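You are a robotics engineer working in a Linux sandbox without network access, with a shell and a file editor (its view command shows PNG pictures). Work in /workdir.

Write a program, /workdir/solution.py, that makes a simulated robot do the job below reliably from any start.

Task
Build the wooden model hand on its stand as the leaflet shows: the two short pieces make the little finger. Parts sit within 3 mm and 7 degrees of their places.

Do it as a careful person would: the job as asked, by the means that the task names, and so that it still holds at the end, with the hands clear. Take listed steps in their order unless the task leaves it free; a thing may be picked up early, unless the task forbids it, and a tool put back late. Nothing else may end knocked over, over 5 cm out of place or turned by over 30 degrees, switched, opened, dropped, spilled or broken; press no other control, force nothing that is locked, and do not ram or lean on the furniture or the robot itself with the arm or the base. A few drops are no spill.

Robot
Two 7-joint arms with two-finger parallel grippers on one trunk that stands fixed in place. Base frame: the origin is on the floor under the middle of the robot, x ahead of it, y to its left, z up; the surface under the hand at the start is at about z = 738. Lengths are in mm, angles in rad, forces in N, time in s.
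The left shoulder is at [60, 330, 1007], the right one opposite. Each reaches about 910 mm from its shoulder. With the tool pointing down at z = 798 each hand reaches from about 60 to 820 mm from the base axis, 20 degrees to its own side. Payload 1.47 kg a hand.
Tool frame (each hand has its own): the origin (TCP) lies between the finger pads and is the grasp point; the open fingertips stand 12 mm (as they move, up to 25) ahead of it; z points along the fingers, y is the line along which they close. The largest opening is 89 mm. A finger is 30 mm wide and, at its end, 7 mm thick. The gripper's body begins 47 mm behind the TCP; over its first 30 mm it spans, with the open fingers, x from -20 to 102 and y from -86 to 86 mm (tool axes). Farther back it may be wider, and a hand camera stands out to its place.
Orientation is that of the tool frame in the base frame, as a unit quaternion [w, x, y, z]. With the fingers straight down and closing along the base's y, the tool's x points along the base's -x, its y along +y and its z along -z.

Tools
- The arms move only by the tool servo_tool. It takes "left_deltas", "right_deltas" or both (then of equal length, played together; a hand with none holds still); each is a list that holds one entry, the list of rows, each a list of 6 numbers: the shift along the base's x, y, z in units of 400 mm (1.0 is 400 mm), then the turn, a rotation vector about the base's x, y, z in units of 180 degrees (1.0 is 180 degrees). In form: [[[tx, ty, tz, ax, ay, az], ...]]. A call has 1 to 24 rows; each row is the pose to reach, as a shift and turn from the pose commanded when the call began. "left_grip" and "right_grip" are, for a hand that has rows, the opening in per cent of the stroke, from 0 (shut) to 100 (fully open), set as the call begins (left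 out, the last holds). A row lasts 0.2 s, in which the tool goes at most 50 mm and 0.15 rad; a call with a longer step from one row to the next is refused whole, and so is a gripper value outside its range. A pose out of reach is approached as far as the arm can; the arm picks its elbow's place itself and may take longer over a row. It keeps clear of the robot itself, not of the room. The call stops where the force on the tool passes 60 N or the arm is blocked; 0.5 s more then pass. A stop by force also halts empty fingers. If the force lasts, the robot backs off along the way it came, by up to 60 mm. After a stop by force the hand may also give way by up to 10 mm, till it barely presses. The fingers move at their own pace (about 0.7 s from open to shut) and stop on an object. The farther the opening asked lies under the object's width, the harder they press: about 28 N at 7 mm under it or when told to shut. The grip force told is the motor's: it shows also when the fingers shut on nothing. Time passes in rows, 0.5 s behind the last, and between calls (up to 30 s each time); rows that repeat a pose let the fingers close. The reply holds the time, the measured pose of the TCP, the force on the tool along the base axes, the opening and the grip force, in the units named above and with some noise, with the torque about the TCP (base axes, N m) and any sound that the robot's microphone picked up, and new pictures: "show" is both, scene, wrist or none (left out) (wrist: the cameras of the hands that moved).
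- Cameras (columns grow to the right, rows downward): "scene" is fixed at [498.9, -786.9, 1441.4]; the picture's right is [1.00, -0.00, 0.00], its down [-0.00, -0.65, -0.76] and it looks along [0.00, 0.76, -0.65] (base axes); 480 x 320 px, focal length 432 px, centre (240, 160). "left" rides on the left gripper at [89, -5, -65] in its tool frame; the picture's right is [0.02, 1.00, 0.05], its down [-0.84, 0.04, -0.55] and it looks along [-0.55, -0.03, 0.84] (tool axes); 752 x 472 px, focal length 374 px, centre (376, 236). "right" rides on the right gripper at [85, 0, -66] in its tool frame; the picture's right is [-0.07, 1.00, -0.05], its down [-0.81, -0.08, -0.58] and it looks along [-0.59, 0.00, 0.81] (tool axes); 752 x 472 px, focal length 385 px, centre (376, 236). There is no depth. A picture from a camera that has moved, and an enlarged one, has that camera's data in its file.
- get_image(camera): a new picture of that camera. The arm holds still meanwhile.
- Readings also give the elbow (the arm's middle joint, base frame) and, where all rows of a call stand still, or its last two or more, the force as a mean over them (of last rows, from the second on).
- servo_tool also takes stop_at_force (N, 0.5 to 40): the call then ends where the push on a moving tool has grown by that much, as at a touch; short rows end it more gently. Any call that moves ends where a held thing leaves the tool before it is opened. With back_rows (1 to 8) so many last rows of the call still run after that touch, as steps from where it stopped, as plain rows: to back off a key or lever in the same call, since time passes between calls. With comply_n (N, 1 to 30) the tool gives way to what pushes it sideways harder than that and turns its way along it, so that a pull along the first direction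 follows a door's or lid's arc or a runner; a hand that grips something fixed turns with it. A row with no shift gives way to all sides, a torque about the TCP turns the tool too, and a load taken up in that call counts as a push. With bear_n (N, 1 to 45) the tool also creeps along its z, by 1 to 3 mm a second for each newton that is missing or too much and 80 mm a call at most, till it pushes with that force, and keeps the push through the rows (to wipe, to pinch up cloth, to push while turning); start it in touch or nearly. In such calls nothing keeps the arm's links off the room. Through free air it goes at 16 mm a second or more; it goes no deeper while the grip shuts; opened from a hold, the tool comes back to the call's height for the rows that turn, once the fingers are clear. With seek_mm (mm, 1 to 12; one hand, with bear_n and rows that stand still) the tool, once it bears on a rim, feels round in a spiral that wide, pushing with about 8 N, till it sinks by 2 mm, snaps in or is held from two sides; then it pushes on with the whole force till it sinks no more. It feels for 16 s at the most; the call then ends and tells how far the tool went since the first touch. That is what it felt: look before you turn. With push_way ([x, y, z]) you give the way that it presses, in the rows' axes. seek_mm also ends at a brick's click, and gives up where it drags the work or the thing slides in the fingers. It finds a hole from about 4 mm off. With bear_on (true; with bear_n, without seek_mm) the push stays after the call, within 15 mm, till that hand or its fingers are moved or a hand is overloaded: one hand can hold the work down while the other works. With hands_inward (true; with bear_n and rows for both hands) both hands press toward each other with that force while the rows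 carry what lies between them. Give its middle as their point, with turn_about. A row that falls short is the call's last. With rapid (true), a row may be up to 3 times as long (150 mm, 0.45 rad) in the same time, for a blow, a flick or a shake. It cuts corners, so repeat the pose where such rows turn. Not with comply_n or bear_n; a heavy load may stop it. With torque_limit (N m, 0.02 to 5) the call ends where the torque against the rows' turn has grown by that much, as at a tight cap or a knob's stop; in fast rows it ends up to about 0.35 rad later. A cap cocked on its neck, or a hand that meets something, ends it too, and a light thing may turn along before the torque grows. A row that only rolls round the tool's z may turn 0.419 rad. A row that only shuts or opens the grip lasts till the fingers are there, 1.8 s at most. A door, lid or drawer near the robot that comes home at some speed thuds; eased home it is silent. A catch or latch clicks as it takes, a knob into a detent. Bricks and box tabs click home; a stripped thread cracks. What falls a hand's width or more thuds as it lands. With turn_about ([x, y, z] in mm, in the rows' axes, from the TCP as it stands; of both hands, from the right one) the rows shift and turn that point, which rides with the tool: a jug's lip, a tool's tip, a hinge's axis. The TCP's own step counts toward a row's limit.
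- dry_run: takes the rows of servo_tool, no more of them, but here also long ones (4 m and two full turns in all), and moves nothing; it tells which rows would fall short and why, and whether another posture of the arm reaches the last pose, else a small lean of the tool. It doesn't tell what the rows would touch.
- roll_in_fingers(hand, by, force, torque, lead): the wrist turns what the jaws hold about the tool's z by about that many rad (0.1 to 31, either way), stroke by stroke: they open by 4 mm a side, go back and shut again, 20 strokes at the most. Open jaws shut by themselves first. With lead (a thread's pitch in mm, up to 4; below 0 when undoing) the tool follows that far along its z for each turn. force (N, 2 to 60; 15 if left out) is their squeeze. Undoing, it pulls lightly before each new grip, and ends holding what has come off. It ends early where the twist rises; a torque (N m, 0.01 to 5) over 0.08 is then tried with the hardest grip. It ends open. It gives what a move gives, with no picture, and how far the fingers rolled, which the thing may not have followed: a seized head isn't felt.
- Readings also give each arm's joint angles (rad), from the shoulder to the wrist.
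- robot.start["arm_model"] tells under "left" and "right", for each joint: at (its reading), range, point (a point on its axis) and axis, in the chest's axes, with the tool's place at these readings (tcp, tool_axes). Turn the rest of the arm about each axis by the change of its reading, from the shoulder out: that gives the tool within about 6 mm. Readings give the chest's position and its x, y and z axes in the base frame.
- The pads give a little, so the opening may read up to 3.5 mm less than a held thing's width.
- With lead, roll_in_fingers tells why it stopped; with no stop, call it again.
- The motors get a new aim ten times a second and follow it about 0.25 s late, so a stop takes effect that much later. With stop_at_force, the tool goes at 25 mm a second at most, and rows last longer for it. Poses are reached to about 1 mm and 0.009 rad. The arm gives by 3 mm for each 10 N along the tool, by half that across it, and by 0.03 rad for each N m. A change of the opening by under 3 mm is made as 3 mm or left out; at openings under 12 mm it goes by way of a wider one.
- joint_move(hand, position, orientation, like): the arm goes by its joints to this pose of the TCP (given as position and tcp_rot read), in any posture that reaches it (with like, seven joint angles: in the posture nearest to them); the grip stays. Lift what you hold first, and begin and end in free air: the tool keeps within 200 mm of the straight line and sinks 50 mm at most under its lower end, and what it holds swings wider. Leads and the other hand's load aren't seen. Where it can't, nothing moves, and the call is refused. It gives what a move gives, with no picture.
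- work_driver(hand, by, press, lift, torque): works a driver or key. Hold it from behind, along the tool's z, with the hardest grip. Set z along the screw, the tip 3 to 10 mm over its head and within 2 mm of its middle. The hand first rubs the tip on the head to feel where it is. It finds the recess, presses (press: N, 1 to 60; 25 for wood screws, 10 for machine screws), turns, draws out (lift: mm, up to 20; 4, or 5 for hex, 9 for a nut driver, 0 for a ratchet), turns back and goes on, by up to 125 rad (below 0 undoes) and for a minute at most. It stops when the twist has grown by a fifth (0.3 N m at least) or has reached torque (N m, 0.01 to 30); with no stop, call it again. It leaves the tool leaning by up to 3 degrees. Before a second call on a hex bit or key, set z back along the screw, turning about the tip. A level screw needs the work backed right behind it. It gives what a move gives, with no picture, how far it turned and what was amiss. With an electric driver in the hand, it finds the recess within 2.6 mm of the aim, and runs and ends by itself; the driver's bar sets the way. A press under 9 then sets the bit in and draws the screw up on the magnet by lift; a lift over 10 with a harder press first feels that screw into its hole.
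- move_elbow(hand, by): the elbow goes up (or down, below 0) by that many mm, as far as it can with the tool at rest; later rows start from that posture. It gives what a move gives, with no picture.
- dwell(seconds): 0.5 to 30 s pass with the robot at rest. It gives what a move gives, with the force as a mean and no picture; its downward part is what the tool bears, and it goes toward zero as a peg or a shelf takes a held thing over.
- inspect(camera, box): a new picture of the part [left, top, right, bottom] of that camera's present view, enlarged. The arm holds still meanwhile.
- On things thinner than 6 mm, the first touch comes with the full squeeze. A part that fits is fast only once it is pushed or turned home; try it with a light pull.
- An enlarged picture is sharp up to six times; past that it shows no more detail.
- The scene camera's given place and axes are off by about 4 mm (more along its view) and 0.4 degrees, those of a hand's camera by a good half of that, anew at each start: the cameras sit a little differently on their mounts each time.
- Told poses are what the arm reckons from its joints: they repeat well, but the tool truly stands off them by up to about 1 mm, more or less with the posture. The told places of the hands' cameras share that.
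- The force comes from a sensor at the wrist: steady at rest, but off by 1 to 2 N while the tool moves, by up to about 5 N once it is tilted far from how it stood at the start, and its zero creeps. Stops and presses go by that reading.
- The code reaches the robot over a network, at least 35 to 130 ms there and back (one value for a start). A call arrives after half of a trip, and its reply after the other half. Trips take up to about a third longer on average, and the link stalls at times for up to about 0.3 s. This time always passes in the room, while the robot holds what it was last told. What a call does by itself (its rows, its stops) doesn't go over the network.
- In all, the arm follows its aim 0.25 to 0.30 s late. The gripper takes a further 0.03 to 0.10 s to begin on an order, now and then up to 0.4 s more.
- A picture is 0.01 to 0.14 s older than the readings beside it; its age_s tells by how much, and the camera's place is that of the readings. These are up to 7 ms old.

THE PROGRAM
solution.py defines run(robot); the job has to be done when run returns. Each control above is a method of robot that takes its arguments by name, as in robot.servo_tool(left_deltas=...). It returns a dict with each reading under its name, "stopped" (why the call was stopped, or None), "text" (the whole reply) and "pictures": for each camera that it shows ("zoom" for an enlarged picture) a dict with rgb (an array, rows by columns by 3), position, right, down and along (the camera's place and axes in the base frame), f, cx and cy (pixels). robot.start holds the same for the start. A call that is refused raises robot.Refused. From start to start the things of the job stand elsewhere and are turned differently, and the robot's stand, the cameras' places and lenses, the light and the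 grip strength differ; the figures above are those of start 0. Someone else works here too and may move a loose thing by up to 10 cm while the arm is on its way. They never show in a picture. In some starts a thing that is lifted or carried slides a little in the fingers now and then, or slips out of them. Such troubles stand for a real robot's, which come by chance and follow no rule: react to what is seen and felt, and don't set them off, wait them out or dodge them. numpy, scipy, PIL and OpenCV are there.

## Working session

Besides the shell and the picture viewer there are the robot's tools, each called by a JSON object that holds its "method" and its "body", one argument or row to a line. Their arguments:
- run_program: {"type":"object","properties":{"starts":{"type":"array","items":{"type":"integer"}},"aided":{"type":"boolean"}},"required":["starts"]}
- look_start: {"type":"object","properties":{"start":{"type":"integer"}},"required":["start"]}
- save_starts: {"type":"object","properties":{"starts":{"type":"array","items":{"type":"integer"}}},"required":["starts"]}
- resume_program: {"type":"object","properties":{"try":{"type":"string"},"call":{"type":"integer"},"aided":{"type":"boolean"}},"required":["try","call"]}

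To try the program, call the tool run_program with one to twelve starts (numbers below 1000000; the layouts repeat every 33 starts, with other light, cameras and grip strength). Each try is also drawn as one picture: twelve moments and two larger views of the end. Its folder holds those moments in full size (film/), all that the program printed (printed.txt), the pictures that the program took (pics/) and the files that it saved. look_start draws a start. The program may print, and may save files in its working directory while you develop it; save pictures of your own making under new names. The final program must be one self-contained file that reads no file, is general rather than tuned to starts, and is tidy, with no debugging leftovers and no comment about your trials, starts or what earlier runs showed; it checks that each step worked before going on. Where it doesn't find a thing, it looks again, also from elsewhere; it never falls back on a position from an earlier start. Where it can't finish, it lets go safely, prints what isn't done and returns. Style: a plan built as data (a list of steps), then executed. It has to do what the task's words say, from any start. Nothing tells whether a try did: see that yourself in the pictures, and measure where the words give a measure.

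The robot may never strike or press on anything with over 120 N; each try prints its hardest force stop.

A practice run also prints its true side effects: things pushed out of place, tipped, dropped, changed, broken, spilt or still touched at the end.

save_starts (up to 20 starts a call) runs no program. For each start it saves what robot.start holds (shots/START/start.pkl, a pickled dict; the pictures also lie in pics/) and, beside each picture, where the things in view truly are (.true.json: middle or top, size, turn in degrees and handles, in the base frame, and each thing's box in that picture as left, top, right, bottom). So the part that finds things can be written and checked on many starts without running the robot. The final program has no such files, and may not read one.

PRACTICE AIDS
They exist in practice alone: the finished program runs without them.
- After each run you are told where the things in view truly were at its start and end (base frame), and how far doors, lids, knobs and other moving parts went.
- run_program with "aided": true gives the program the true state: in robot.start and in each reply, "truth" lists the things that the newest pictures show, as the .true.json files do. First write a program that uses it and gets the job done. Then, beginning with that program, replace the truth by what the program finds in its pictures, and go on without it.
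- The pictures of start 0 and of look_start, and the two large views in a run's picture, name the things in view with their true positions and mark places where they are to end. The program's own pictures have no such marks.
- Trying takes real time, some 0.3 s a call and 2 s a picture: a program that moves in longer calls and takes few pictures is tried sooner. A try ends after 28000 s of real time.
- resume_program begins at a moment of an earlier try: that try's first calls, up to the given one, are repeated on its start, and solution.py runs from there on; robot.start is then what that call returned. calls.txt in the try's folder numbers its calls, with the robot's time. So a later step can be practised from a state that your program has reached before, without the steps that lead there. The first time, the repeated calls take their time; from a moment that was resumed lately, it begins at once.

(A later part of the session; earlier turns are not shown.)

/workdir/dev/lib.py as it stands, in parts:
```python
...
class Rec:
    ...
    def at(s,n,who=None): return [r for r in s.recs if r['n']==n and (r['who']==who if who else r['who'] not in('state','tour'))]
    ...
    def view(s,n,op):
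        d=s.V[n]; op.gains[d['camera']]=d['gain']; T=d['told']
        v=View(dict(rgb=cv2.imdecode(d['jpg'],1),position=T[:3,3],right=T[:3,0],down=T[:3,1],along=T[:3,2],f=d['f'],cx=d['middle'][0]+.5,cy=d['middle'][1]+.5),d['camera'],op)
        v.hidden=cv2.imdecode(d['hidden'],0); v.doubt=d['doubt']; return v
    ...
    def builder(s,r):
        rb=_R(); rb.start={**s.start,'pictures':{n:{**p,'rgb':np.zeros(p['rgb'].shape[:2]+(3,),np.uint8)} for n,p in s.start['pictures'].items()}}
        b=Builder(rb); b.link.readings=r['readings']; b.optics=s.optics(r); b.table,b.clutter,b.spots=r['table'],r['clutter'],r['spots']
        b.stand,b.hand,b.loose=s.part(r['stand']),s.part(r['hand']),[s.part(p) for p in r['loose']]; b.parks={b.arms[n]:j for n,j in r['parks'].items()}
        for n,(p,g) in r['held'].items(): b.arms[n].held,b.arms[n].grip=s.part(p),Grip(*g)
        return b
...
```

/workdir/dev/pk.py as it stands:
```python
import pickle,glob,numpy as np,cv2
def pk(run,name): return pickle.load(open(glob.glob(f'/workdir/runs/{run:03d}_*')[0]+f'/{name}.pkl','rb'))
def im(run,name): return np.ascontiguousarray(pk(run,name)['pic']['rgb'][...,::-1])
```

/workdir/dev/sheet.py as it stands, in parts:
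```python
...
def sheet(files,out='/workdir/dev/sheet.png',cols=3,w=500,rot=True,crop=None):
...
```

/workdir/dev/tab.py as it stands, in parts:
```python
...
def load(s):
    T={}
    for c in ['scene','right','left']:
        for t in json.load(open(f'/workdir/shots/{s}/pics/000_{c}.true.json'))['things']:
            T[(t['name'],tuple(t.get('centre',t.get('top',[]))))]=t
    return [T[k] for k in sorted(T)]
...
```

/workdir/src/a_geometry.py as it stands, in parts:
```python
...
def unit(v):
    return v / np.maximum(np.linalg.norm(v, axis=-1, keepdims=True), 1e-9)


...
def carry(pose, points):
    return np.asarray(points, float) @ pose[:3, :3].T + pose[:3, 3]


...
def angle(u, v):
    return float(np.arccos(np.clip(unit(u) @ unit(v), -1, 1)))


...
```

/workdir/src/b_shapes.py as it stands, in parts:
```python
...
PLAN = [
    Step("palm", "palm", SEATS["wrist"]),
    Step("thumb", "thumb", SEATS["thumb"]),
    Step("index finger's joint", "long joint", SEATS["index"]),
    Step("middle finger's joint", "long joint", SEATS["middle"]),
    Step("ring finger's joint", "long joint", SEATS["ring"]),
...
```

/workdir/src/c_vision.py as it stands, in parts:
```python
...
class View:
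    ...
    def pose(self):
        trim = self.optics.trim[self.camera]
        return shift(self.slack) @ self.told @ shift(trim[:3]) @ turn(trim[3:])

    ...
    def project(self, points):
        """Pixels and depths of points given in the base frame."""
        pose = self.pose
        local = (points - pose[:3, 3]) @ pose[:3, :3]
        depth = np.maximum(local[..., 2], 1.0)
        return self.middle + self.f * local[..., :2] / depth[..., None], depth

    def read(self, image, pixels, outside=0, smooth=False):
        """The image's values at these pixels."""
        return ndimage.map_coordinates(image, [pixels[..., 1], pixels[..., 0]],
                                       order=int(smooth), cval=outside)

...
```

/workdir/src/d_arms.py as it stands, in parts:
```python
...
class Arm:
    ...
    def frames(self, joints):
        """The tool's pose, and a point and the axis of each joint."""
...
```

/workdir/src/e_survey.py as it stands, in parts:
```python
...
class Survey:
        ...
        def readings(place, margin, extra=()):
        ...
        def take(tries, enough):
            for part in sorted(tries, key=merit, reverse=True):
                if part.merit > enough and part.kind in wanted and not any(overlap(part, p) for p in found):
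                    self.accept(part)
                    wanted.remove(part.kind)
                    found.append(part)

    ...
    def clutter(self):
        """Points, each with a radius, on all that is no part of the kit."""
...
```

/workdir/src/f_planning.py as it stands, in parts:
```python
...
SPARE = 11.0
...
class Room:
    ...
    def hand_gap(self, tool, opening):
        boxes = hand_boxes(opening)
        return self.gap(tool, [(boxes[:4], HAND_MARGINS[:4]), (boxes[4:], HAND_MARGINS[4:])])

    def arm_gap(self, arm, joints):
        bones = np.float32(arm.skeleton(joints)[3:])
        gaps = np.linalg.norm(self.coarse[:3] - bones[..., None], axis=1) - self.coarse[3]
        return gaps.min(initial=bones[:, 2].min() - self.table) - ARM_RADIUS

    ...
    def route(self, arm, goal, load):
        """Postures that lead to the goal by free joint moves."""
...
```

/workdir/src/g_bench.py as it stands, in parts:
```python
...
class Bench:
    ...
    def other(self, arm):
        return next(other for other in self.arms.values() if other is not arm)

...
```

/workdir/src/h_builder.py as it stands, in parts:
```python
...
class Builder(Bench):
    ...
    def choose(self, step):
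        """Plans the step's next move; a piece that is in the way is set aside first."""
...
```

```bash
cd /workdir; python3 dev/sum.py 17
```

```text
== 017_start1 [547 t743 c126] END Not done: little finger's tip | surveys 6 merit 0.89 id 0.77@91 pick 0.87@94 held 0.77@297 base 0.77@297 sits 0.02@465 rests 1 watch 5
     [81 t158 c58]   STOP servo_tool 3 stopped in row 4 (left hand): force
     ring finger's joint: no long joint is in sight
     little finger's tip: no short tip is in sight
     little finger's tip: no short tip is in sight
     little finger's tip: no grip on the short tip is in reach
     little finger's tip: no short tip is in sight
     little finger's tip: no short tip is in sight
== 017_start12 [22 t28 c1] END Not done: palm, thumb, index finger's joint, middle finger's | surveys 0 merit 0 id 0.00@0 pick 0.00@0 held 0.00@0 base 0.00@0 sits 0.00@0 rests 0 watch 0
     [5 t9 c1]   REFUSED joint_move was refused: it found no way there; nothing moved left [165.5, 385.1, 1135.4] [-0.948, -0.625, -0.2
     [6 t10 c1]   REFUSED joint_move was refused: it found no way there; nothing moved left [150.2, 374.1, 1107.4] [-1.414, -0.691, -0.
     [6 t10 c1]   REFUSED joint_move was refused: it found no way there; nothing moved left [150.2, 374.1, 1107.4] [-1.414, -0.691, -0.
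     palm: joint_move was refused: it found no way there; nothing moved
     [10 t15 c1]   REFUSED joint_move was refused: it found no way there; nothing moved left [150.7, 373.8, 1106.9] [-1.41, -0.693, -0.
     [10 t15 c1]   REFUSED joint_move was refused: it found no way there; nothing moved left [150.7, 373.8, 1106.9] [-1.41, -0.693, -0.
     [11 t16 c1]   REFUSED joint_move was refused: it found no way there; nothing moved left [151.2, 371.3, 1100.7] [-1.466, -0.721, -0
     palm: joint_move was refused: it found no way there; nothing moved
     [15 t20 c1]   REFUSED joint_move was refused: it found no way there; nothing moved left [151.1, 371.5, 1100.8] [-1.466, -0.721, -0
     ... 20 joint_move was refused: it found no way there; nothing moved
== 017_start3 [554 t782 c104] END Not done: ring finger's tip, little finger's tip | surveys 6 merit 1.08 id 0.90@67 pick 0.77@257 held 0.54@270 base 0.75@270 sits 0.12@384 rests 0 watch 11
     [101 t155 c30]   REFUSED joint_move was refused: it found no way there; nothing moved left [703.7, 16.0, 863.1] [0.38, 0.639, 0.09
     [169 t228 c38]   REFUSED joint_move was refused: it found no way there; nothing moved right [443.5, -401.8, 1078.7] [-0.735, -0.39
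     [170 t235 c38]   REFUSED joint_move was refused: it found no way there; nothing moved right [447.1, -275.4, 1020.9] [-0.719, -0.82
     [171 t237 c38]   REFUSED joint_move was refused: it found no way there; nothing moved right [466.8, -182.6, 1023.4] [-0.691, -1.02
     [177 t247 c38]   STOP servo_tool 9 stopped in row 9 (left hand): force
     [178 t264 c38]   SEEK
     [182 t266 c39]   REFUSED joint_move was refused: it found no way there; nothing moved right [483.7, -102.5, 998.5] [0.806, -0.358,
     [183 t270 c39]   REFUSED joint_move was refused: it found no way there; nothing moved right [426.7, -52.2, 1153.2] [0.105, -0.749,
     [184 t273 c39]   REFUSED joint_move was refused: it found no way there; nothing moved right [418.6, -31.9, 1124.6] [-0.239, -0.939
     ... 36 ring finger's tip: no long tip is in sight
== 017_start6 [357 t448 c78] END The hand is built. | surveys 1 merit 1.33 id 0.68@55 pick 0.83@152 held 0.74@71 base 0.76@195 sits 0.81@351 rests 0 watch 1
     [60 t117 c49]   REFUSED joint_move was refused: it found no way there; nothing moved right [755.1, -31.2, 890.9] [0.058, 1.072, 0.
== 017_start7 [450 t603 c102] END The hand is built. | surveys 3 merit 1.13 id 0.76@277 pick 0.88@123 held 0.70@257 base 0.54@130 sits 0.06@211 rests 0 watch 4
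     [55 t105 c28]   STOP joint_move None stopped (left hand): the force on the tool passed its limit at 166 N (the readings are from a
     palm: the left arm fell short: stopped (left hand): the force on the tool passed its limit at 166 N (the readings are from after t
     index finger's joint: the right arm has no free way
     index finger's joint: the stand is not in sight
== 017_start8 [362 t480 c80] END The hand is built. | surveys 1 merit 1.33 id 0.88@60 pick 0.78@63 held 0.59@226 base 0.72@98 sits 0.78@146 rests 0 watch 3
     [123 t183 c37]   REFUSED joint_move was refused: it found no way there; nothing moved right [499.6, -36.1, 862.6] [0.126, 0.232, 0
```

```bash
cd /workdir && grep -v '^$' runs/017_start7/printed.txt | sed -n '15,19p' | cut -c1-420; sed -n '54,60p' runs/017_start7/calls.txt | cut -c1-400; grep -h REFUSED runs/017_start{12,3,6,8}/printed.txt | sed 's/REFUSED joint_move was refused: it found no way there; nothing moved//' | awk 'NR<4 || NR>15' | cut -c1-200 | head -32
```

```text
     thumb [ 768. -184.  766.] up 1.0 yaw -0 m1.19 s0.77
[53 t83 c28] CHOOSE palm left [845.  20. 740.] cost 0.9+1.0+0.9 tcp[-17.3   0.   55.1] z[ 0.87 -0.   -0.5 ] to [610.  80. 838.]
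[55 t105 c28]   STOP joint_move None stopped (left hand): the force on the tool passed its limit at 166 N (the readings are from after the stop); the commanded pose is now the measured one
palm: the left arm fell short: stopped (left hand): the force on the tool passed its limit at 166 N (the readings are from after the stop); the commanded pose is now the measured one
[83 t140 c46] SURVEY table 738.8 
54 103.2 s servo_tool
55 105.3 s joint_move
56 107.3 s joint_move
57 107.3 s get_image
58 107.5 s get_image
59 109.1 s joint_move
60 111.0 s joint_move
[5 t9 c1]    left [165.5, 385.1, 1135.4] [-0.948, -0.625, -0.215, 2.243, 0.38, 2.321, -2.189] [ 160.46  373.65 1084.93] [-2.04 -0.74 -0.07  2.7   0.54  2.44 -2.29]
[6 t10 c1]    left [150.2, 374.1, 1107.4] [-1.414, -0.691, -0.206, 2.478, 0.466, 2.356, -2.182] [ 160.46  373.65 1084.93] [-2.04 -0.74 -0.07  2.7   0.54  2.44 -2.29]
[6 t10 c1]    left [150.2, 374.1, 1107.4] [-1.414, -0.691, -0.206, 2.478, 0.466, 2.356, -2.182] [ 153.02  370.62 1095.59] [-1.73 -0.72 -0.14  2.59  0.5   2.4  -2.23]
[101 t155 c30]    left [703.7, 16.0, 863.1] [0.38, 0.639, 0.094, 1.787, 0.126, 0.021, -0.216] [608.95  45.94 914.32] [ 0.29  0.3   0.05  2.13  2.11  0.69 -2.06]
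[169 t228 c38]    right [443.5, -401.8, 1078.7] [-0.735, -0.394, -0.063, 2.498, 1.246, 1.463, -1.861] [449.36 -52.69 939.84] [-0.67 -1.22  1.63  2.48 -0.27  0.42  2.74]
[170 t235 c38]    right [447.1, -275.4, 1020.9] [-0.719, -0.82, 0.794, 2.485, 0.508, 0.949, 0.421] [449.36 -52.69 939.84] [-0.67 -1.22  1.63  2.48 -0.27  0.42  2.74]
[171 t237 c38]    right [466.8, -182.6, 1023.4] [-0.691, -1.021, 1.21, 2.485, 0.119, 0.679, 1.583] [449.36 -52.69 939.84] [-0.67 -1.22  1.63  2.48 -0.27  0.42  2.74]
[182 t266 c39]    right [483.7, -102.5, 998.5] [0.806, -0.358, -0.323, 2.67, 0.086, 0.03, -2.402] [ 449.37  -52.48 1026.83] [-0.59 -1.13  1.41  2.45 -0.32  0.5   2.58]
[183 t270 c39]    right [426.7, -52.2, 1153.2] [0.105, -0.749, 0.548, 2.56, -0.119, 0.262, 0.091] [ 449.37  -52.48 1026.83] [-0.59 -1.13  1.41  2.45 -0.32  0.5   2.58]
[184 t273 c39]    right [418.6, -31.9, 1124.6] [-0.239, -0.939, 0.977, 2.503, -0.223, 0.384, 1.335] [ 449.37  -52.48 1026.83] [-0.59 -1.13  1.41  2.45 -0.32  0.5   2.58]
[193 t282 c40]    right [392.9, -54.7, 1103.4] [0.588, -0.735, 0.12, 2.752, 0.059, 0.152, -2.117] [449.41 -48.36 938.63] [-0.68 -1.24  1.64  2.45 -0.24  0.46  2.73]
[194 t286 c40]    right [377.1, -14.1, 1133.2] [-0.051, -0.99, 0.887, 2.597, -0.082, 0.309, 0.298] [449.41 -48.36 938.63] [-0.68 -1.24  1.64  2.45 -0.24  0.46  2.73]
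[195 t288 c40]    right [405.2, -6.7, 1058.6] [-0.368, -1.121, 1.269, 2.524, -0.141, 0.377, 1.501] [449.41 -48.36 938.63] [-0.68 -1.24  1.64  2.45 -0.24  0.46  2.73]
[204 t299 c42]    right [327.1, -35.5, 1136.4] [0.387, -0.99, 0.508, 2.698, 0.051, 0.424, -0.534] [449.7  -48.78 939.67] [-0.68 -1.22  1.64  2.45 -0.26  0.46  2.73]
[205 t302 c42]    right [367.2, -12.8, 1100.4] [-0.147, -1.11, 1.073, 2.574, -0.087, 0.436, 1.087] [449.7  -48.78 939.67] [-0.68 -1.22  1.64  2.45 -0.26  0.46  2.73]
[205 t302 c42]    right [367.2, -12.8, 1100.4] [-0.147, -1.11, 1.073, 2.574, -0.087, 0.436, 1.087] [ 406.86  -17.11 1033.67] [-0.41 -1.17  1.35  2.51 -0.17  0.45  1.91]
[377 t539 c68]    right [444.2, -402.3, 1078.9] [-0.759, -0.391, -0.044, 2.498, 1.257, 1.471, -1.868] [450.63 -61.98 937.78] [-0.67 -1.22  1.62  2.5  -0.28  0.4   2.75]
[378 t543 c69]    right [445.6, -281.2, 1014.4] [-0.731, -0.815, 0.801, 2.494, 0.504, 0.946, 0.428] [450.63 -61.98 937.78] [-0.67 -1.22  1.62  2.5  -0.28  0.4   2.75]
[379 t545 c69]    right [467.4, -190.5, 1018.8] [-0.7, -1.016, 1.213, 2.496, 0.112, 0.672, 1.588] [450.63 -61.98 937.78] [-0.67 -1.22  1.62  2.5  -0.28  0.4   2.75]
[420 t594 c76]    right [442.9, -402.0, 1079.5] [-0.757, -0.403, -0.045, 2.505, 1.255, 1.464, -1.864] [450.85 -61.32 937.48] [-0.67 -1.22  1.63  2.49 -0.28  0.41  2.75]
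[421 t598 c76]    right [445.2, -280.8, 1015.5] [-0.731, -0.824, 0.803, 2.496, 0.508, 0.946, 0.429] [450.85 -61.32 937.48] [-0.67 -1.22  1.63  2.49 -0.28  0.41  2.75]
[422 t600 c76]    right [466.8, -190.1, 1019.4] [-0.702, -1.023, 1.215, 2.492, 0.113, 0.682, 1.592] [450.85 -61.32 937.48] [-0.67 -1.22  1.63  2.49 -0.28  0.41  2.75]
[453 t646 c83]    right [443.6, -402.7, 1079.3] [-0.759, -0.396, -0.045, 2.499, 1.257, 1.468, -1.868] [450.57 -61.65 937.27] [-0.67 -1.22  1.63  2.5  -0.28  0.41  2.75]
[454 t649 c83]    right [445.7, -279.8, 1015.1] [-0.733, -0.82, 0.806, 2.494, 0.508, 0.946, 0.431] [450.57 -61.65 937.27] [-0.67 -1.22  1.63  2.5  -0.28  0.41  2.75]
[455 t652 c83]    right [466.5, -189.8, 1018.7] [-0.698, -1.019, 1.215, 2.494, 0.108, 0.679, 1.595] [450.57 -61.65 937.27] [-0.67 -1.22  1.63  2.5  -0.28  0.41  2.75]
[496 t707 c92]    right [443.4, -402.1, 1078.9] [-0.761, -0.396, -0.042, 2.501, 1.257, 1.468, -1.866] [450.65 -61.46 937.95] [-0.67 -1.22  1.62  2.5  -0.28  0.41  2.75]
[497 t711 c92]    right [445.4, -281.2, 1014.5] [-0.735, -0.822, 0.806, 2.496, 0.508, 0.946, 0.426] [450.65 -61.46 937.95] [-0.67 -1.22  1.62  2.5  -0.28  0.41  2.75]
[498 t713 c92]    right [466.7, -190.7, 1018.2] [-0.702, -1.023, 1.218, 2.496, 0.11, 0.677, 1.593] [450.65 -61.46 937.95] [-0.67 -1.22  1.62  2.5  -0.28  0.41  2.75]
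[538 t765 c100]    right [444.2, -402.0, 1079.2] [-0.759, -0.4, -0.04, 2.501, 1.255, 1.463, -1.861] [450.75 -61.86 937.55] [-0.67 -1.22  1.63  2.5  -0.28  0.41  2.75]
[539 t769 c100]    right [445.9, -280.3, 1015.2] [-0.731, -0.826, 0.806, 2.498, 0.51, 0.941, 0.429] [450.75 -61.86 937.55] [-0.67 -1.22  1.63  2.5  -0.28  0.41  2.75]
[540 t771 c100]    right [467.8, -190.0, 1018.5] [-0.703, -1.019, 1.218, 2.492, 0.11, 0.675, 1.592] [450.75 -61.86 937.55] [-0.67 -1.22  1.63  2.5  -0.28  0.41  2.75]
[60 t117 c49]    right [755.1, -31.2, 890.9] [0.058, 1.072, 0.218, 0.937, 0.948, 1.145, -1.827] [626.54  76.02 949.22] [ 0.76  0.94 -0.04  0.73 -0.32  1.48  0.5 ]
```

View /workdir/runs/017_start7/film.png

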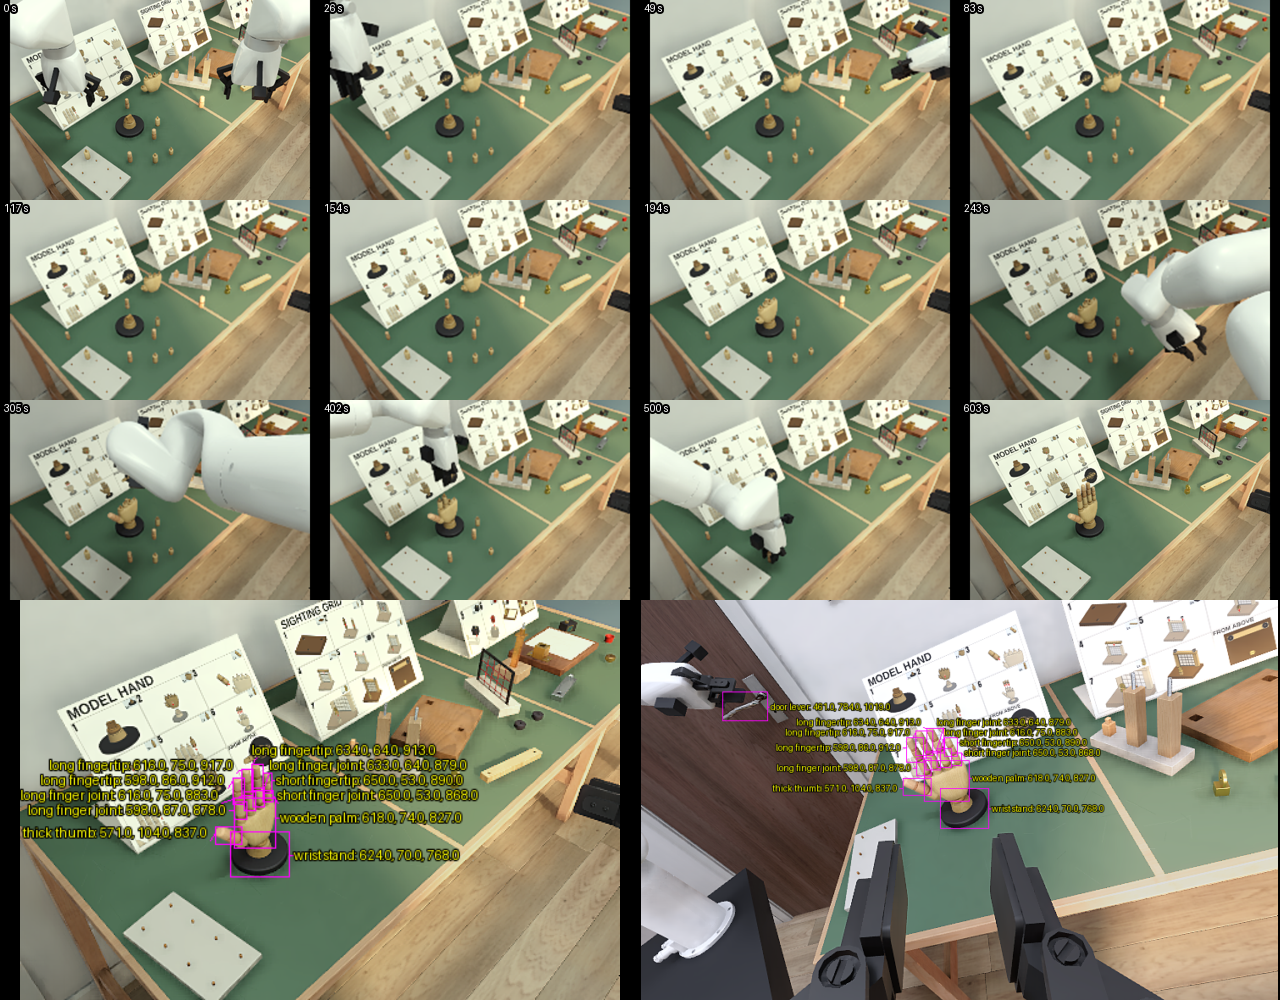

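```bash
cd /workdir && cat > /tmp/t.py <<'EOF'
exec(open('/workdir/dev/lib.py').read())
R=Rec('017_start7'); b=R.builder(R.at(53,'state')[0]); m=b.choose(PLAN[0]); a=m.arm
b.link.readings['left_opening']=m.grip.width+SPARE
room=b.room(a,others=[b.other(a).joints]); path=[a.joints]+room.route(a,m.take.empty,None); print(*path,sep='\n')
for j in np.linspace(path[0],path[1],9):
    T=a.frames(j)[0]; print(T[:3,3],T[:3,2],round(room.hand_gap(T,a.opening)),round(room.arm_gap(a,j)))
lf=b.clutter[b.clutter[:,3]==13]; top=lf[lf[:,2]==lf[:,2].max()]; print(top[::4]); print(lf[lf[:,2]==lf[:,2].min()][::4])
print([t for t in load(7) if 'leaf' in t['name']] if 0 else '')
def prof(a,j0,j1):
    W=[a.frames(j) for j in np.linspace(j0,j1,21)]
    for nm,p in dict(tcp=[0,0,0],tip=[0,0,25],fl=[0,0,-170],cam=[100,0,-70]).items():
        P=np.array([carry(w[0],p) for w in W]); print(nm,'sunk %.0f bulge %.0f'%(P[[0,-1],2].min()-P[:,2].min(),np.linalg.norm(P-np.linspace(P[0],P[-1],21),axis=1).max()),end='; ')
    print('tilt',np.degrees([np.arccos(-w[0][2,2]) for w in W[::4]]).round())
L,Rr=b.arms['left'],b.arms['right']
prof(L,[0.38, 0.639, 0.094, 1.787, 0.126, 0.021, -0.216],[0.29,0.3,0.05,2.13,2.11,0.69,-2.06])
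prof(Rr,[0.058, 1.072, 0.218, 0.937, 0.948, 1.145, -1.827],[ 0.76,0.94,-0.04,0.73,-0.32,1.48,0.5 ])
print(b.link.robot.start['arm_model']['left']['range'])
EOF
python3 /tmp/t.py; grep REFUSED runs/017_start8/printed.txt | cut -c80-; cp solution.py /tmp/sol_keep.py; cat > solution.py <<'EOF'
def run(robot):
    print(robot.start["text"])
    robot.get_image(camera="scene")
    robot.get_image(camera="right")
EOF
```

```text
[-0.74 -0.63 -0.09  2.56  1.13  1.32 -0.88]
[-0.2   1.01  0.7   1.42  1.21  0.18 -2.02]
[ 415.72  420.18 1102.85] [ 0.71 -0.56 -0.43] 16 117
[ 477.39  424.52 1083.99] [ 0.67 -0.54 -0.51] 16 75
[ 543.36  410.07 1059.49] [ 0.62 -0.54 -0.56] 16 45
[ 608.43  376.69 1030.03] [ 0.59 -0.55 -0.59] 16 26
[667.32 327.02 996.94] [ 0.56 -0.58 -0.59] 16 22
[716.02 266.28 961.46] [ 0.55 -0.61 -0.58] 16 35
[752.54 201.3  923.89] [ 0.54 -0.64 -0.55] 16 41
[776.76 139.18 882.82] [ 0.55 -0.66 -0.52] 16 42
[789.23  85.96 835.05] [ 0.56 -0.66 -0.5 ] 16 43
[[ 679.83  481.41 1023.78   13.  ]
 [ 728.69  446.57 1023.78   13.  ]
 [ 777.54  411.74 1023.78   13.  ]
 [ 826.39  376.9  1023.78   13.  ]
 [ 875.24  342.07 1023.78   13.  ]
 [ 924.1   307.24 1023.78   13.  ]
 [ 972.95  272.4  1023.78   13.  ]
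 [1021.8   237.57 1023.78   13.  ]
 [1070.66  202.73 1023.78   13.  ]
 [1119.51  167.9  1023.78   13.  ]
 [1168.36  133.07 1023.78   13.  ]]
[[ 563.98  318.92  738.78   13.  ]
 [ 612.83  284.09  738.78   13.  ]
 [ 661.68  249.25  738.78   13.  ]
 [ 710.54  214.42  738.78   13.  ]
 [ 759.39  179.59  738.78   13.  ]
 [ 808.24  144.75  738.78   13.  ]
 [ 857.09  109.92  738.78   13.  ]
 [ 905.95   75.08  738.78   13.  ]
 [ 954.8    40.25  738.78   13.  ]
 [1003.65    5.42  738.78   13.  ]
 [1052.51  -29.42  738.78   13.  ]]

tcp sunk 26 bulge 70; tip sunk 28 bulge 77; fl sunk 8 bulge 35; cam sunk 34 bulge 59; tilt [40. 34. 34. 42. 54. 69.]
tcp sunk 20 bulge 63; tip sunk 29 bulge 71; fl sunk 0 bulge 29; cam sunk 58 bulge 93; tilt [60. 45. 30. 13.  3. 20.]
[[-3.05433, 3.05433], [-2.02458, 2.05949], [-3.05433, 3.05433], [-0.05236, 3.15905], [-3.05433, 3.05433], [-1.65806, 3.10669], [-3.05433, 3.05433]]
 moved right [499.6, -36.1, 862.6] [0.126, 0.232, 0.244, 2.456, -0.885, -0.29, 0.497] [ 638.01 -152.45  945.85] [ 0.01  0.2   0.3   2.08 -0.22  0.37 -0.36]
```

{"method": "resume_program", "body": {
  "try": "017_start7",
  "call": 55
}}

```text
start 7: the program ran to its end; ended at 106 s after 2 calls; force stops 1, the hardest at 166 N; side effects: manikin leaflet is still touched; picture: runs/018_start7/film.png
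truly, at the start (base frame, mm): wrist stand middle [624.0, 70.0, 768.0], turned -33.0 degrees; wooden palm middle [842.0, 26.0, 783.0], turned -50.0 degrees; long finger joint middle [487.0, -44.0, 761.0], turned 115.0 degrees; long fingertip middle [478.0, 36.0, 762.0], turned 167.0 degrees; long finger joint middle [463.0, 170.0, 772.0], turned 98.0 degrees; long fingertip middle [584.0, -26.0, 762.0], turned 20.0 degrees; long finger joint middle [648.0, -28.0, 761.0], turned 34.0 degrees; long fingertip middle [722.0, 102.0, 762.0], turned -125.0 degrees; short finger joint middle [526.0, -91.0, 755.0], turned -5.0 degrees; short fingertip middle [541.0, 270.0, 756.0], turned 176.0 degrees; thick thumb middle [769.0, -183.0, 765.0], turned -19.0 degrees; peg board middle [418.0, 131.0, 747.0], turned -29.0 degrees; leaflet middle [783.0, 265.0, 862.0], turned -34.0 degrees; peep sight middle [868.0, -287.0, 759.0], turned 35.0 degrees; grooved post middle [904.0, -193.0, 821.0], turned -8.0 degrees
truly, at the end (base frame, mm): wrist stand middle [624.0, 70.0, 768.0], turned -33.0 degrees; wooden palm middle [842.0, 26.0, 783.0], turned -50.0 degrees; long finger joint middle [487.0, -44.0, 761.0], turned 115.0 degrees; long fingertip middle [478.0, 36.0, 762.0], turned 167.0 degrees; long finger joint middle [463.0, 170.0, 772.0], turned 98.0 degrees; long fingertip middle [584.0, -26.0, 762.0], turned 20.0 degrees; long finger joint middle [648.0, -28.0, 761.0], turned 34.0 degrees; long fingertip middle [722.0, 102.0, 762.0], turned -125.0 degrees; short finger joint middle [526.0, -91.0, 755.0], turned -5.0 degrees; short fingertip middle [541.0, 270.0, 756.0], turned 176.0 degrees; thick thumb middle [769.0, -183.0, 765.0], turned -19.0 degrees; leaflet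 middle [794.0, 257.0, 862.0], turned -34.0 degrees; peg board middle [418.0, 131.0, 747.0], turned -29.0 degrees
time: 105.3
left_position: [698.3, 296.2, 980.1]
left_tcp_rot: [0.242, 0.857, -0.242, 0.385]
left_ft_force: [0.3, -0.2, 0.1]
left_moment: [0.02, 0.01, 0.0]
left_opening: 41.6
left_grip_force: 0.0
left_joint angles: [-0.417, 0.307, 0.335, 1.89, 1.162, 0.695, -1.518]
left_elbow: [191.1, 369.1, 1271.1]
right_position: [433.9, -372.2, 1091.6]
right_tcp_rot: [-0.434, 0.704, 0.239, 0.51]
right_ft_force: [-0.3, 1.4, 0.2]
right_moment: [-0.04, -0.01, -0.17]
right_opening: 13.4
right_grip_force: 0.0
right_joint angles: [-0.738, -0.267, -0.084, 2.47, 1.3, 1.721, -1.857]
right_elbow: [36.8, -315.0, 1302.9]
chest position: [-0.2, 0.0, 1006.9]
chest axes: [[1.0, -0.0003, 0.0], [0.0003, 1.0, 0.0], [0.0, 0.0, 1.0]]
stops so far: 1, the hardest at 166 N
stopped (left hand): the force on the tool passed its limit at 166 N (the readings are from after the stop); the commanded pose is now the measured one
```

```bash
cd /workdir && cp /tmp/sol_keep.py solution.py; ls runs/018_start7/pics; cat > /tmp/t.py <<'EOF'
exec(open('/workdir/dev/lib.py').read()); import json
R=Rec('017_start7'); st=R.at(53,'state')[0]; b=R.builder(st); op=b.optics
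lf=b.clutter[b.clutter[:,3]==13][:,:3]; ims=[]
for f in sorted(glob.glob('runs/018_start7/pics/*.png'))[-2:]:
    ims.append(cv2.imread(f))
for n in [r for r in R.recs if r['who']=='tour'][0]['views'][:4]:
    v=R.view(n,op); o=np.ascontiguousarray(v.rgb[...,::-1])
    for p in v.project(lf)[0]: cv2.circle(o,tuple(np.int32(p)),1,(0,0,255),-1)
    ims.append(o)
sheet([cv2.resize(i,(752,472)) for i in ims],cols=2,w=640,rot=False)
print([t for t in json.load(open(glob.glob('shots/7/pics/*scene.true.json')[0])) if 'leaf' in str(t)])
EOF
python3 /tmp/t.py
```

```text
072_scene.json
072_scene.png
073_right.json
073_right.png
[]
```

View /workdir/dev/sheet.png

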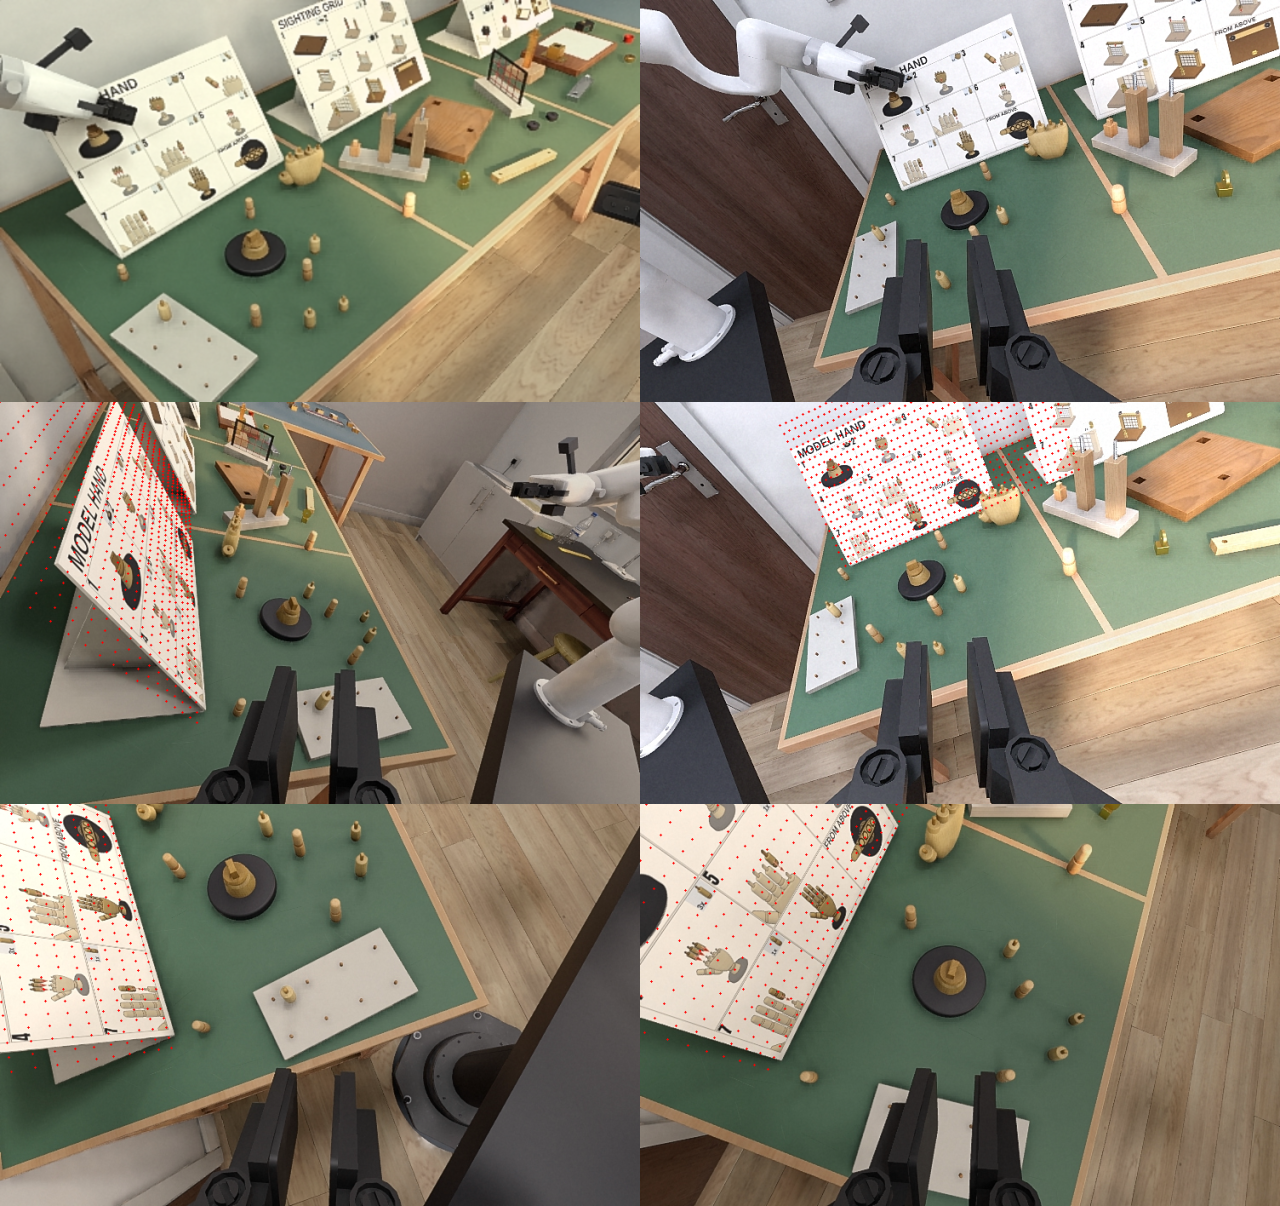

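```bash
cd /workdir; cat > /tmp/t.py <<'EOF'
exec(open('/workdir/dev/lib.py').read()); import json
R=Rec('017_start7'); st=R.at(53,'state')[0]; b=R.builder(st); op=b.optics
V=[R.view(n,op) for n in [r for r in R.recs if r['who']=='tour'][0]['views'][:2]]
def tri(obs):
    A=0;B=0
    for v,px in obs:
        d=unit(v.pose[:3,:3]@np.r_[(np.array(px)*752/640-v.middle)/v.f,1]); M=np.eye(3)-np.outer(d,d); A=A+M; B=B+M@v.pose[:3,3]
    return np.linalg.solve(A,B)
lo=tri([(V[0],(205,712-402)),(V[1],(849-640,565-402))]); hi=tri([(V[0],(57,564-402)),(V[1],(785-640,443-402))]); print(lo,hi,b.table,np.degrees(angle(hi-lo,Z)),np.linalg.norm(hi-lo))
for L in range(33):
    S=pickle.load(open(glob.glob(f'/workdir/runs/01[1-4]_start{132+L}/survey.pkl')[0],'rb'))
    T={(t['name'],tuple(t['centre'])):t for n,p,rd in S for t in rd.get('truth') or [] if 'leaf' in t['name'] and 'centre' in t}
    print(L,[(t['centre'],t['size'],t['tilt'],t['yaw']) for t in list(T.values())[:2]])
EOF
python3 /tmp/t.py | sed 's/\.0//g'
```

```text
[568.47 303.83 742.88] [644.36 421.43 997.62] 738.7790951917316 28.786113542438247 290.6670725045033
0 [([862, -29, 874], [431, 198, 272], 0, -66)]
1 [([867, 141, 859], [392, 180, 248], 0, -62)]
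2 [([912, 91, 868], [392, 180, 248], 0, -75)]
3 [([858, 179, 876], [442, 203, 279], 0, -48)]
4 [([815, 83, 856], [392, 180, 247], 0, -61)]
5 [([934, 190, 877], [441, 202, 278], 0, -37)]
6 [([792, 413, 886], [434, 199, 274], 0, -25)]
7 [([783, 265, 862], [391, 179, 247], 0, -34)]
8 [([809, 134, 876], [416, 191, 263], 0, -54)]
9 [([571, 683, 867], [428, 196, 270], 0, -10)]
10 [([812, 338, 874], [410, 188, 259], 0, -38)]
11 [([900, 56, 892], [451, 207, 285], 0, -61)]
12 [([760, -103, 876], [439, 201, 277], 0, -90)]
13 [([855, 94, 883], [436, 200, 275], 0, -57)]
14 [([848, 31, 878], [423, 194, 267], 0, -62)]
15 [([865, 79, 885], [449, 206, 284], 0, -55)]
16 [([767, 339, 871], [400, 183, 252], 0, -31)]
17 [([911, -8, 873], [420, 193, 265], 0, -94)]
18 [([805, 32, 865], [412, 189, 260], 0, -47)]
19 [([881, 32, 873], [411, 189, 260], 0, -53)]
20 [([813, 360, 858], [405, 186, 256], 0, -36)]
21 [([697, 341, 878], [445, 204, 281], 0, -33)]
22 [([842, 215, 883], [442, 203, 279], 0, -52)]
23 [([776, 236, 868], [412, 189, 260], 0, -51)]
24 [([774, 365, 879], [422, 193, 266], 0, -30)]
25 [([916, 62, 865], [418, 192, 264], 0, -62)]
26 [([895, 133, 885], [428, 196, 271], 0, -51)]
27 [([743, 462, 883], [426, 196, 269], 0, -29)]
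28 [([932, 39, 881], [442, 203, 279], 0, -54)]
29 [([842, 130, 873], [405, 185, 256], 0, -40)]
30 [([752, 2, 867], [410, 188, 259], 0, -77)]
31 [([790, 424, 864], [400, 183, 252], 0, -29)]
32 [([811, -159, 867], [402, 184, 254], 0, -115)]
```

```bash
cd /workdir && cat > /tmp/t.py <<'EOF'
exec(open('/workdir/dev/lib.py').read()); import json
H={}; out={}
for L in range(33):
    S=pickle.load(open(glob.glob(f'/workdir/runs/01[1-4]_start{132+L}/survey.pkl')[0],'rb'))
    T={t['name']:t for n,p,rd in S for t in rd.get('truth') or [] if 'centre' in t}; out[L]=T
    lf=T['leaflet']; y=np.radians(lf['yaw']); back=np.array([-np.sin(y),np.cos(y),0]); right=np.array([np.cos(y),np.sin(y),0]); foot=np.array(lf['centre'])-back*lf['size'][1]/2; tz=lf['foot_top_z'][0]
    print(L,[(n[:6],int((t['centre']-foot)@back),int((t['centre']-foot)@right)) for n,t in T.items() if 'switch' in n or 'lever' in n],end=' ')
    for n,t in T.items(): H.setdefault(n,[]).append((t['foot_top_z'][1]-tz,(t['centre']-foot)@right,t['centre'][1]))
pickle.dump(out,open('dev/worlds/truth.pkl','wb')); print()
for n,v in H.items(): print(n,len(v),np.min(v,0).round(),np.max(v,0).round())
EOF
python3 /tmp/t.py
```

```text
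0 [('door l', 205, -654)] Traceback (most recent call last):
  File "/tmp/t.py", line 8, in <module>
    for n,t in T.items(): H.setdefault(n,[]).append((t['foot_top_z'][1]-tz,(t['centre']-foot)@right,t['centre'][1]))
                                                     ~^^^^^^^^^^^^^^
KeyError: 'foot_top_z'
```

```bash
cd /workdir && sed -i "s/t\['foot_top_z'\]\[1\]-tz/t.get('foot_top_z',[0,t['centre'][2]])[1]-tz/" /tmp/t.py; python3 /tmp/t.py | tr -d "'"
```

```text
0 [(door l, 205, -654)] 1 [(door l, 203, -576), (light , 221, -163)] 2 [] 3 [(door l, 317, -552), (light , 288, -140)] 4 [(door l, 292, -556)] 5 [(door l, 360, -591)] 6 [(door l, 392, -499)] 7 [(door l, 339, -557)] 8 [(door l, 283, -505)] 9 [(light , 271, -114)] 10 [(door l, 323, -536)] 11 [(door l, 201, -643)] 12 [] 13 [(door l, 347, -583), (light , 307, -171)] 14 [(door l, 250, -567), (light , 253, -154)] 15 [(door l, 344, -552), (light , 283, -143)] 16 [(door l, 295, -503)] 17 [] 18 [] 19 [(door l, 314, -555)] 20 [(door l, 246, -677), (light , 246, -264)] 21 [(light , 284, -113), (door l, 338, -523)] 22 [(door l, 235, -614), (light , 246, -201)] 23 [(door l, 202, -600)] 24 [(light , 303, -164), (door l, 347, -575)] 25 [(door l, 230, -637)] 26 [(door l, 273, -552)] 27 [(light , 281, -162)] 28 [(door l, 226, -651)] 29 [(door l, 340, -662)] 30 [(light , 299, -81)] 31 [(door l, 353, -548)] 32 [] 
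wrist stand 33 [  58. -245. -211.] [ 67. 275. 461.]
wooden palm 33 [  88.  -73. -372.] [103. 316. 466.]
long finger joint 33 [  44. -377. -214.] [ 60. 121. 276.]
long fingertip 33 [  46. -391. -139.] [ 65. 187. 472.]
short finger joint 33 [  33. -292. -308.] [ 50. 216. 477.]
short fingertip 33 [  18. -327. -364.] [ 52. 252. 370.]
thick thumb 33 [  52. -171. -304.] [ 73. 299. 514.]
peg board 33 [  18. -313.  -74.] [ 21. -79. 439.]
grooved post 33 [ 160.  223. -452.] [160. 429. 358.]
peep sight 29 [  40.  227. -547.] [ 47. 458. 155.]
post holder 25 [  21.  223. -433.] [ 21. 410.  81.]
door lever 25 [ 280. -678.  604.] [ 281. -500.  919.]
door 4 [ 259. -940.  844.] [ 259. -844.  853.]
leaflet 33 [ 248.   -0. -159.] [285.   0. 683.]
sight stem 26 [  58.  230. -454.] [ 58. 416. 140.]
light switch rocker 12 [ 452. -265.  128.] [453. -82. 874.]
top rail 1 [  15.  545. -557.] [  15.  545. -557.]
```

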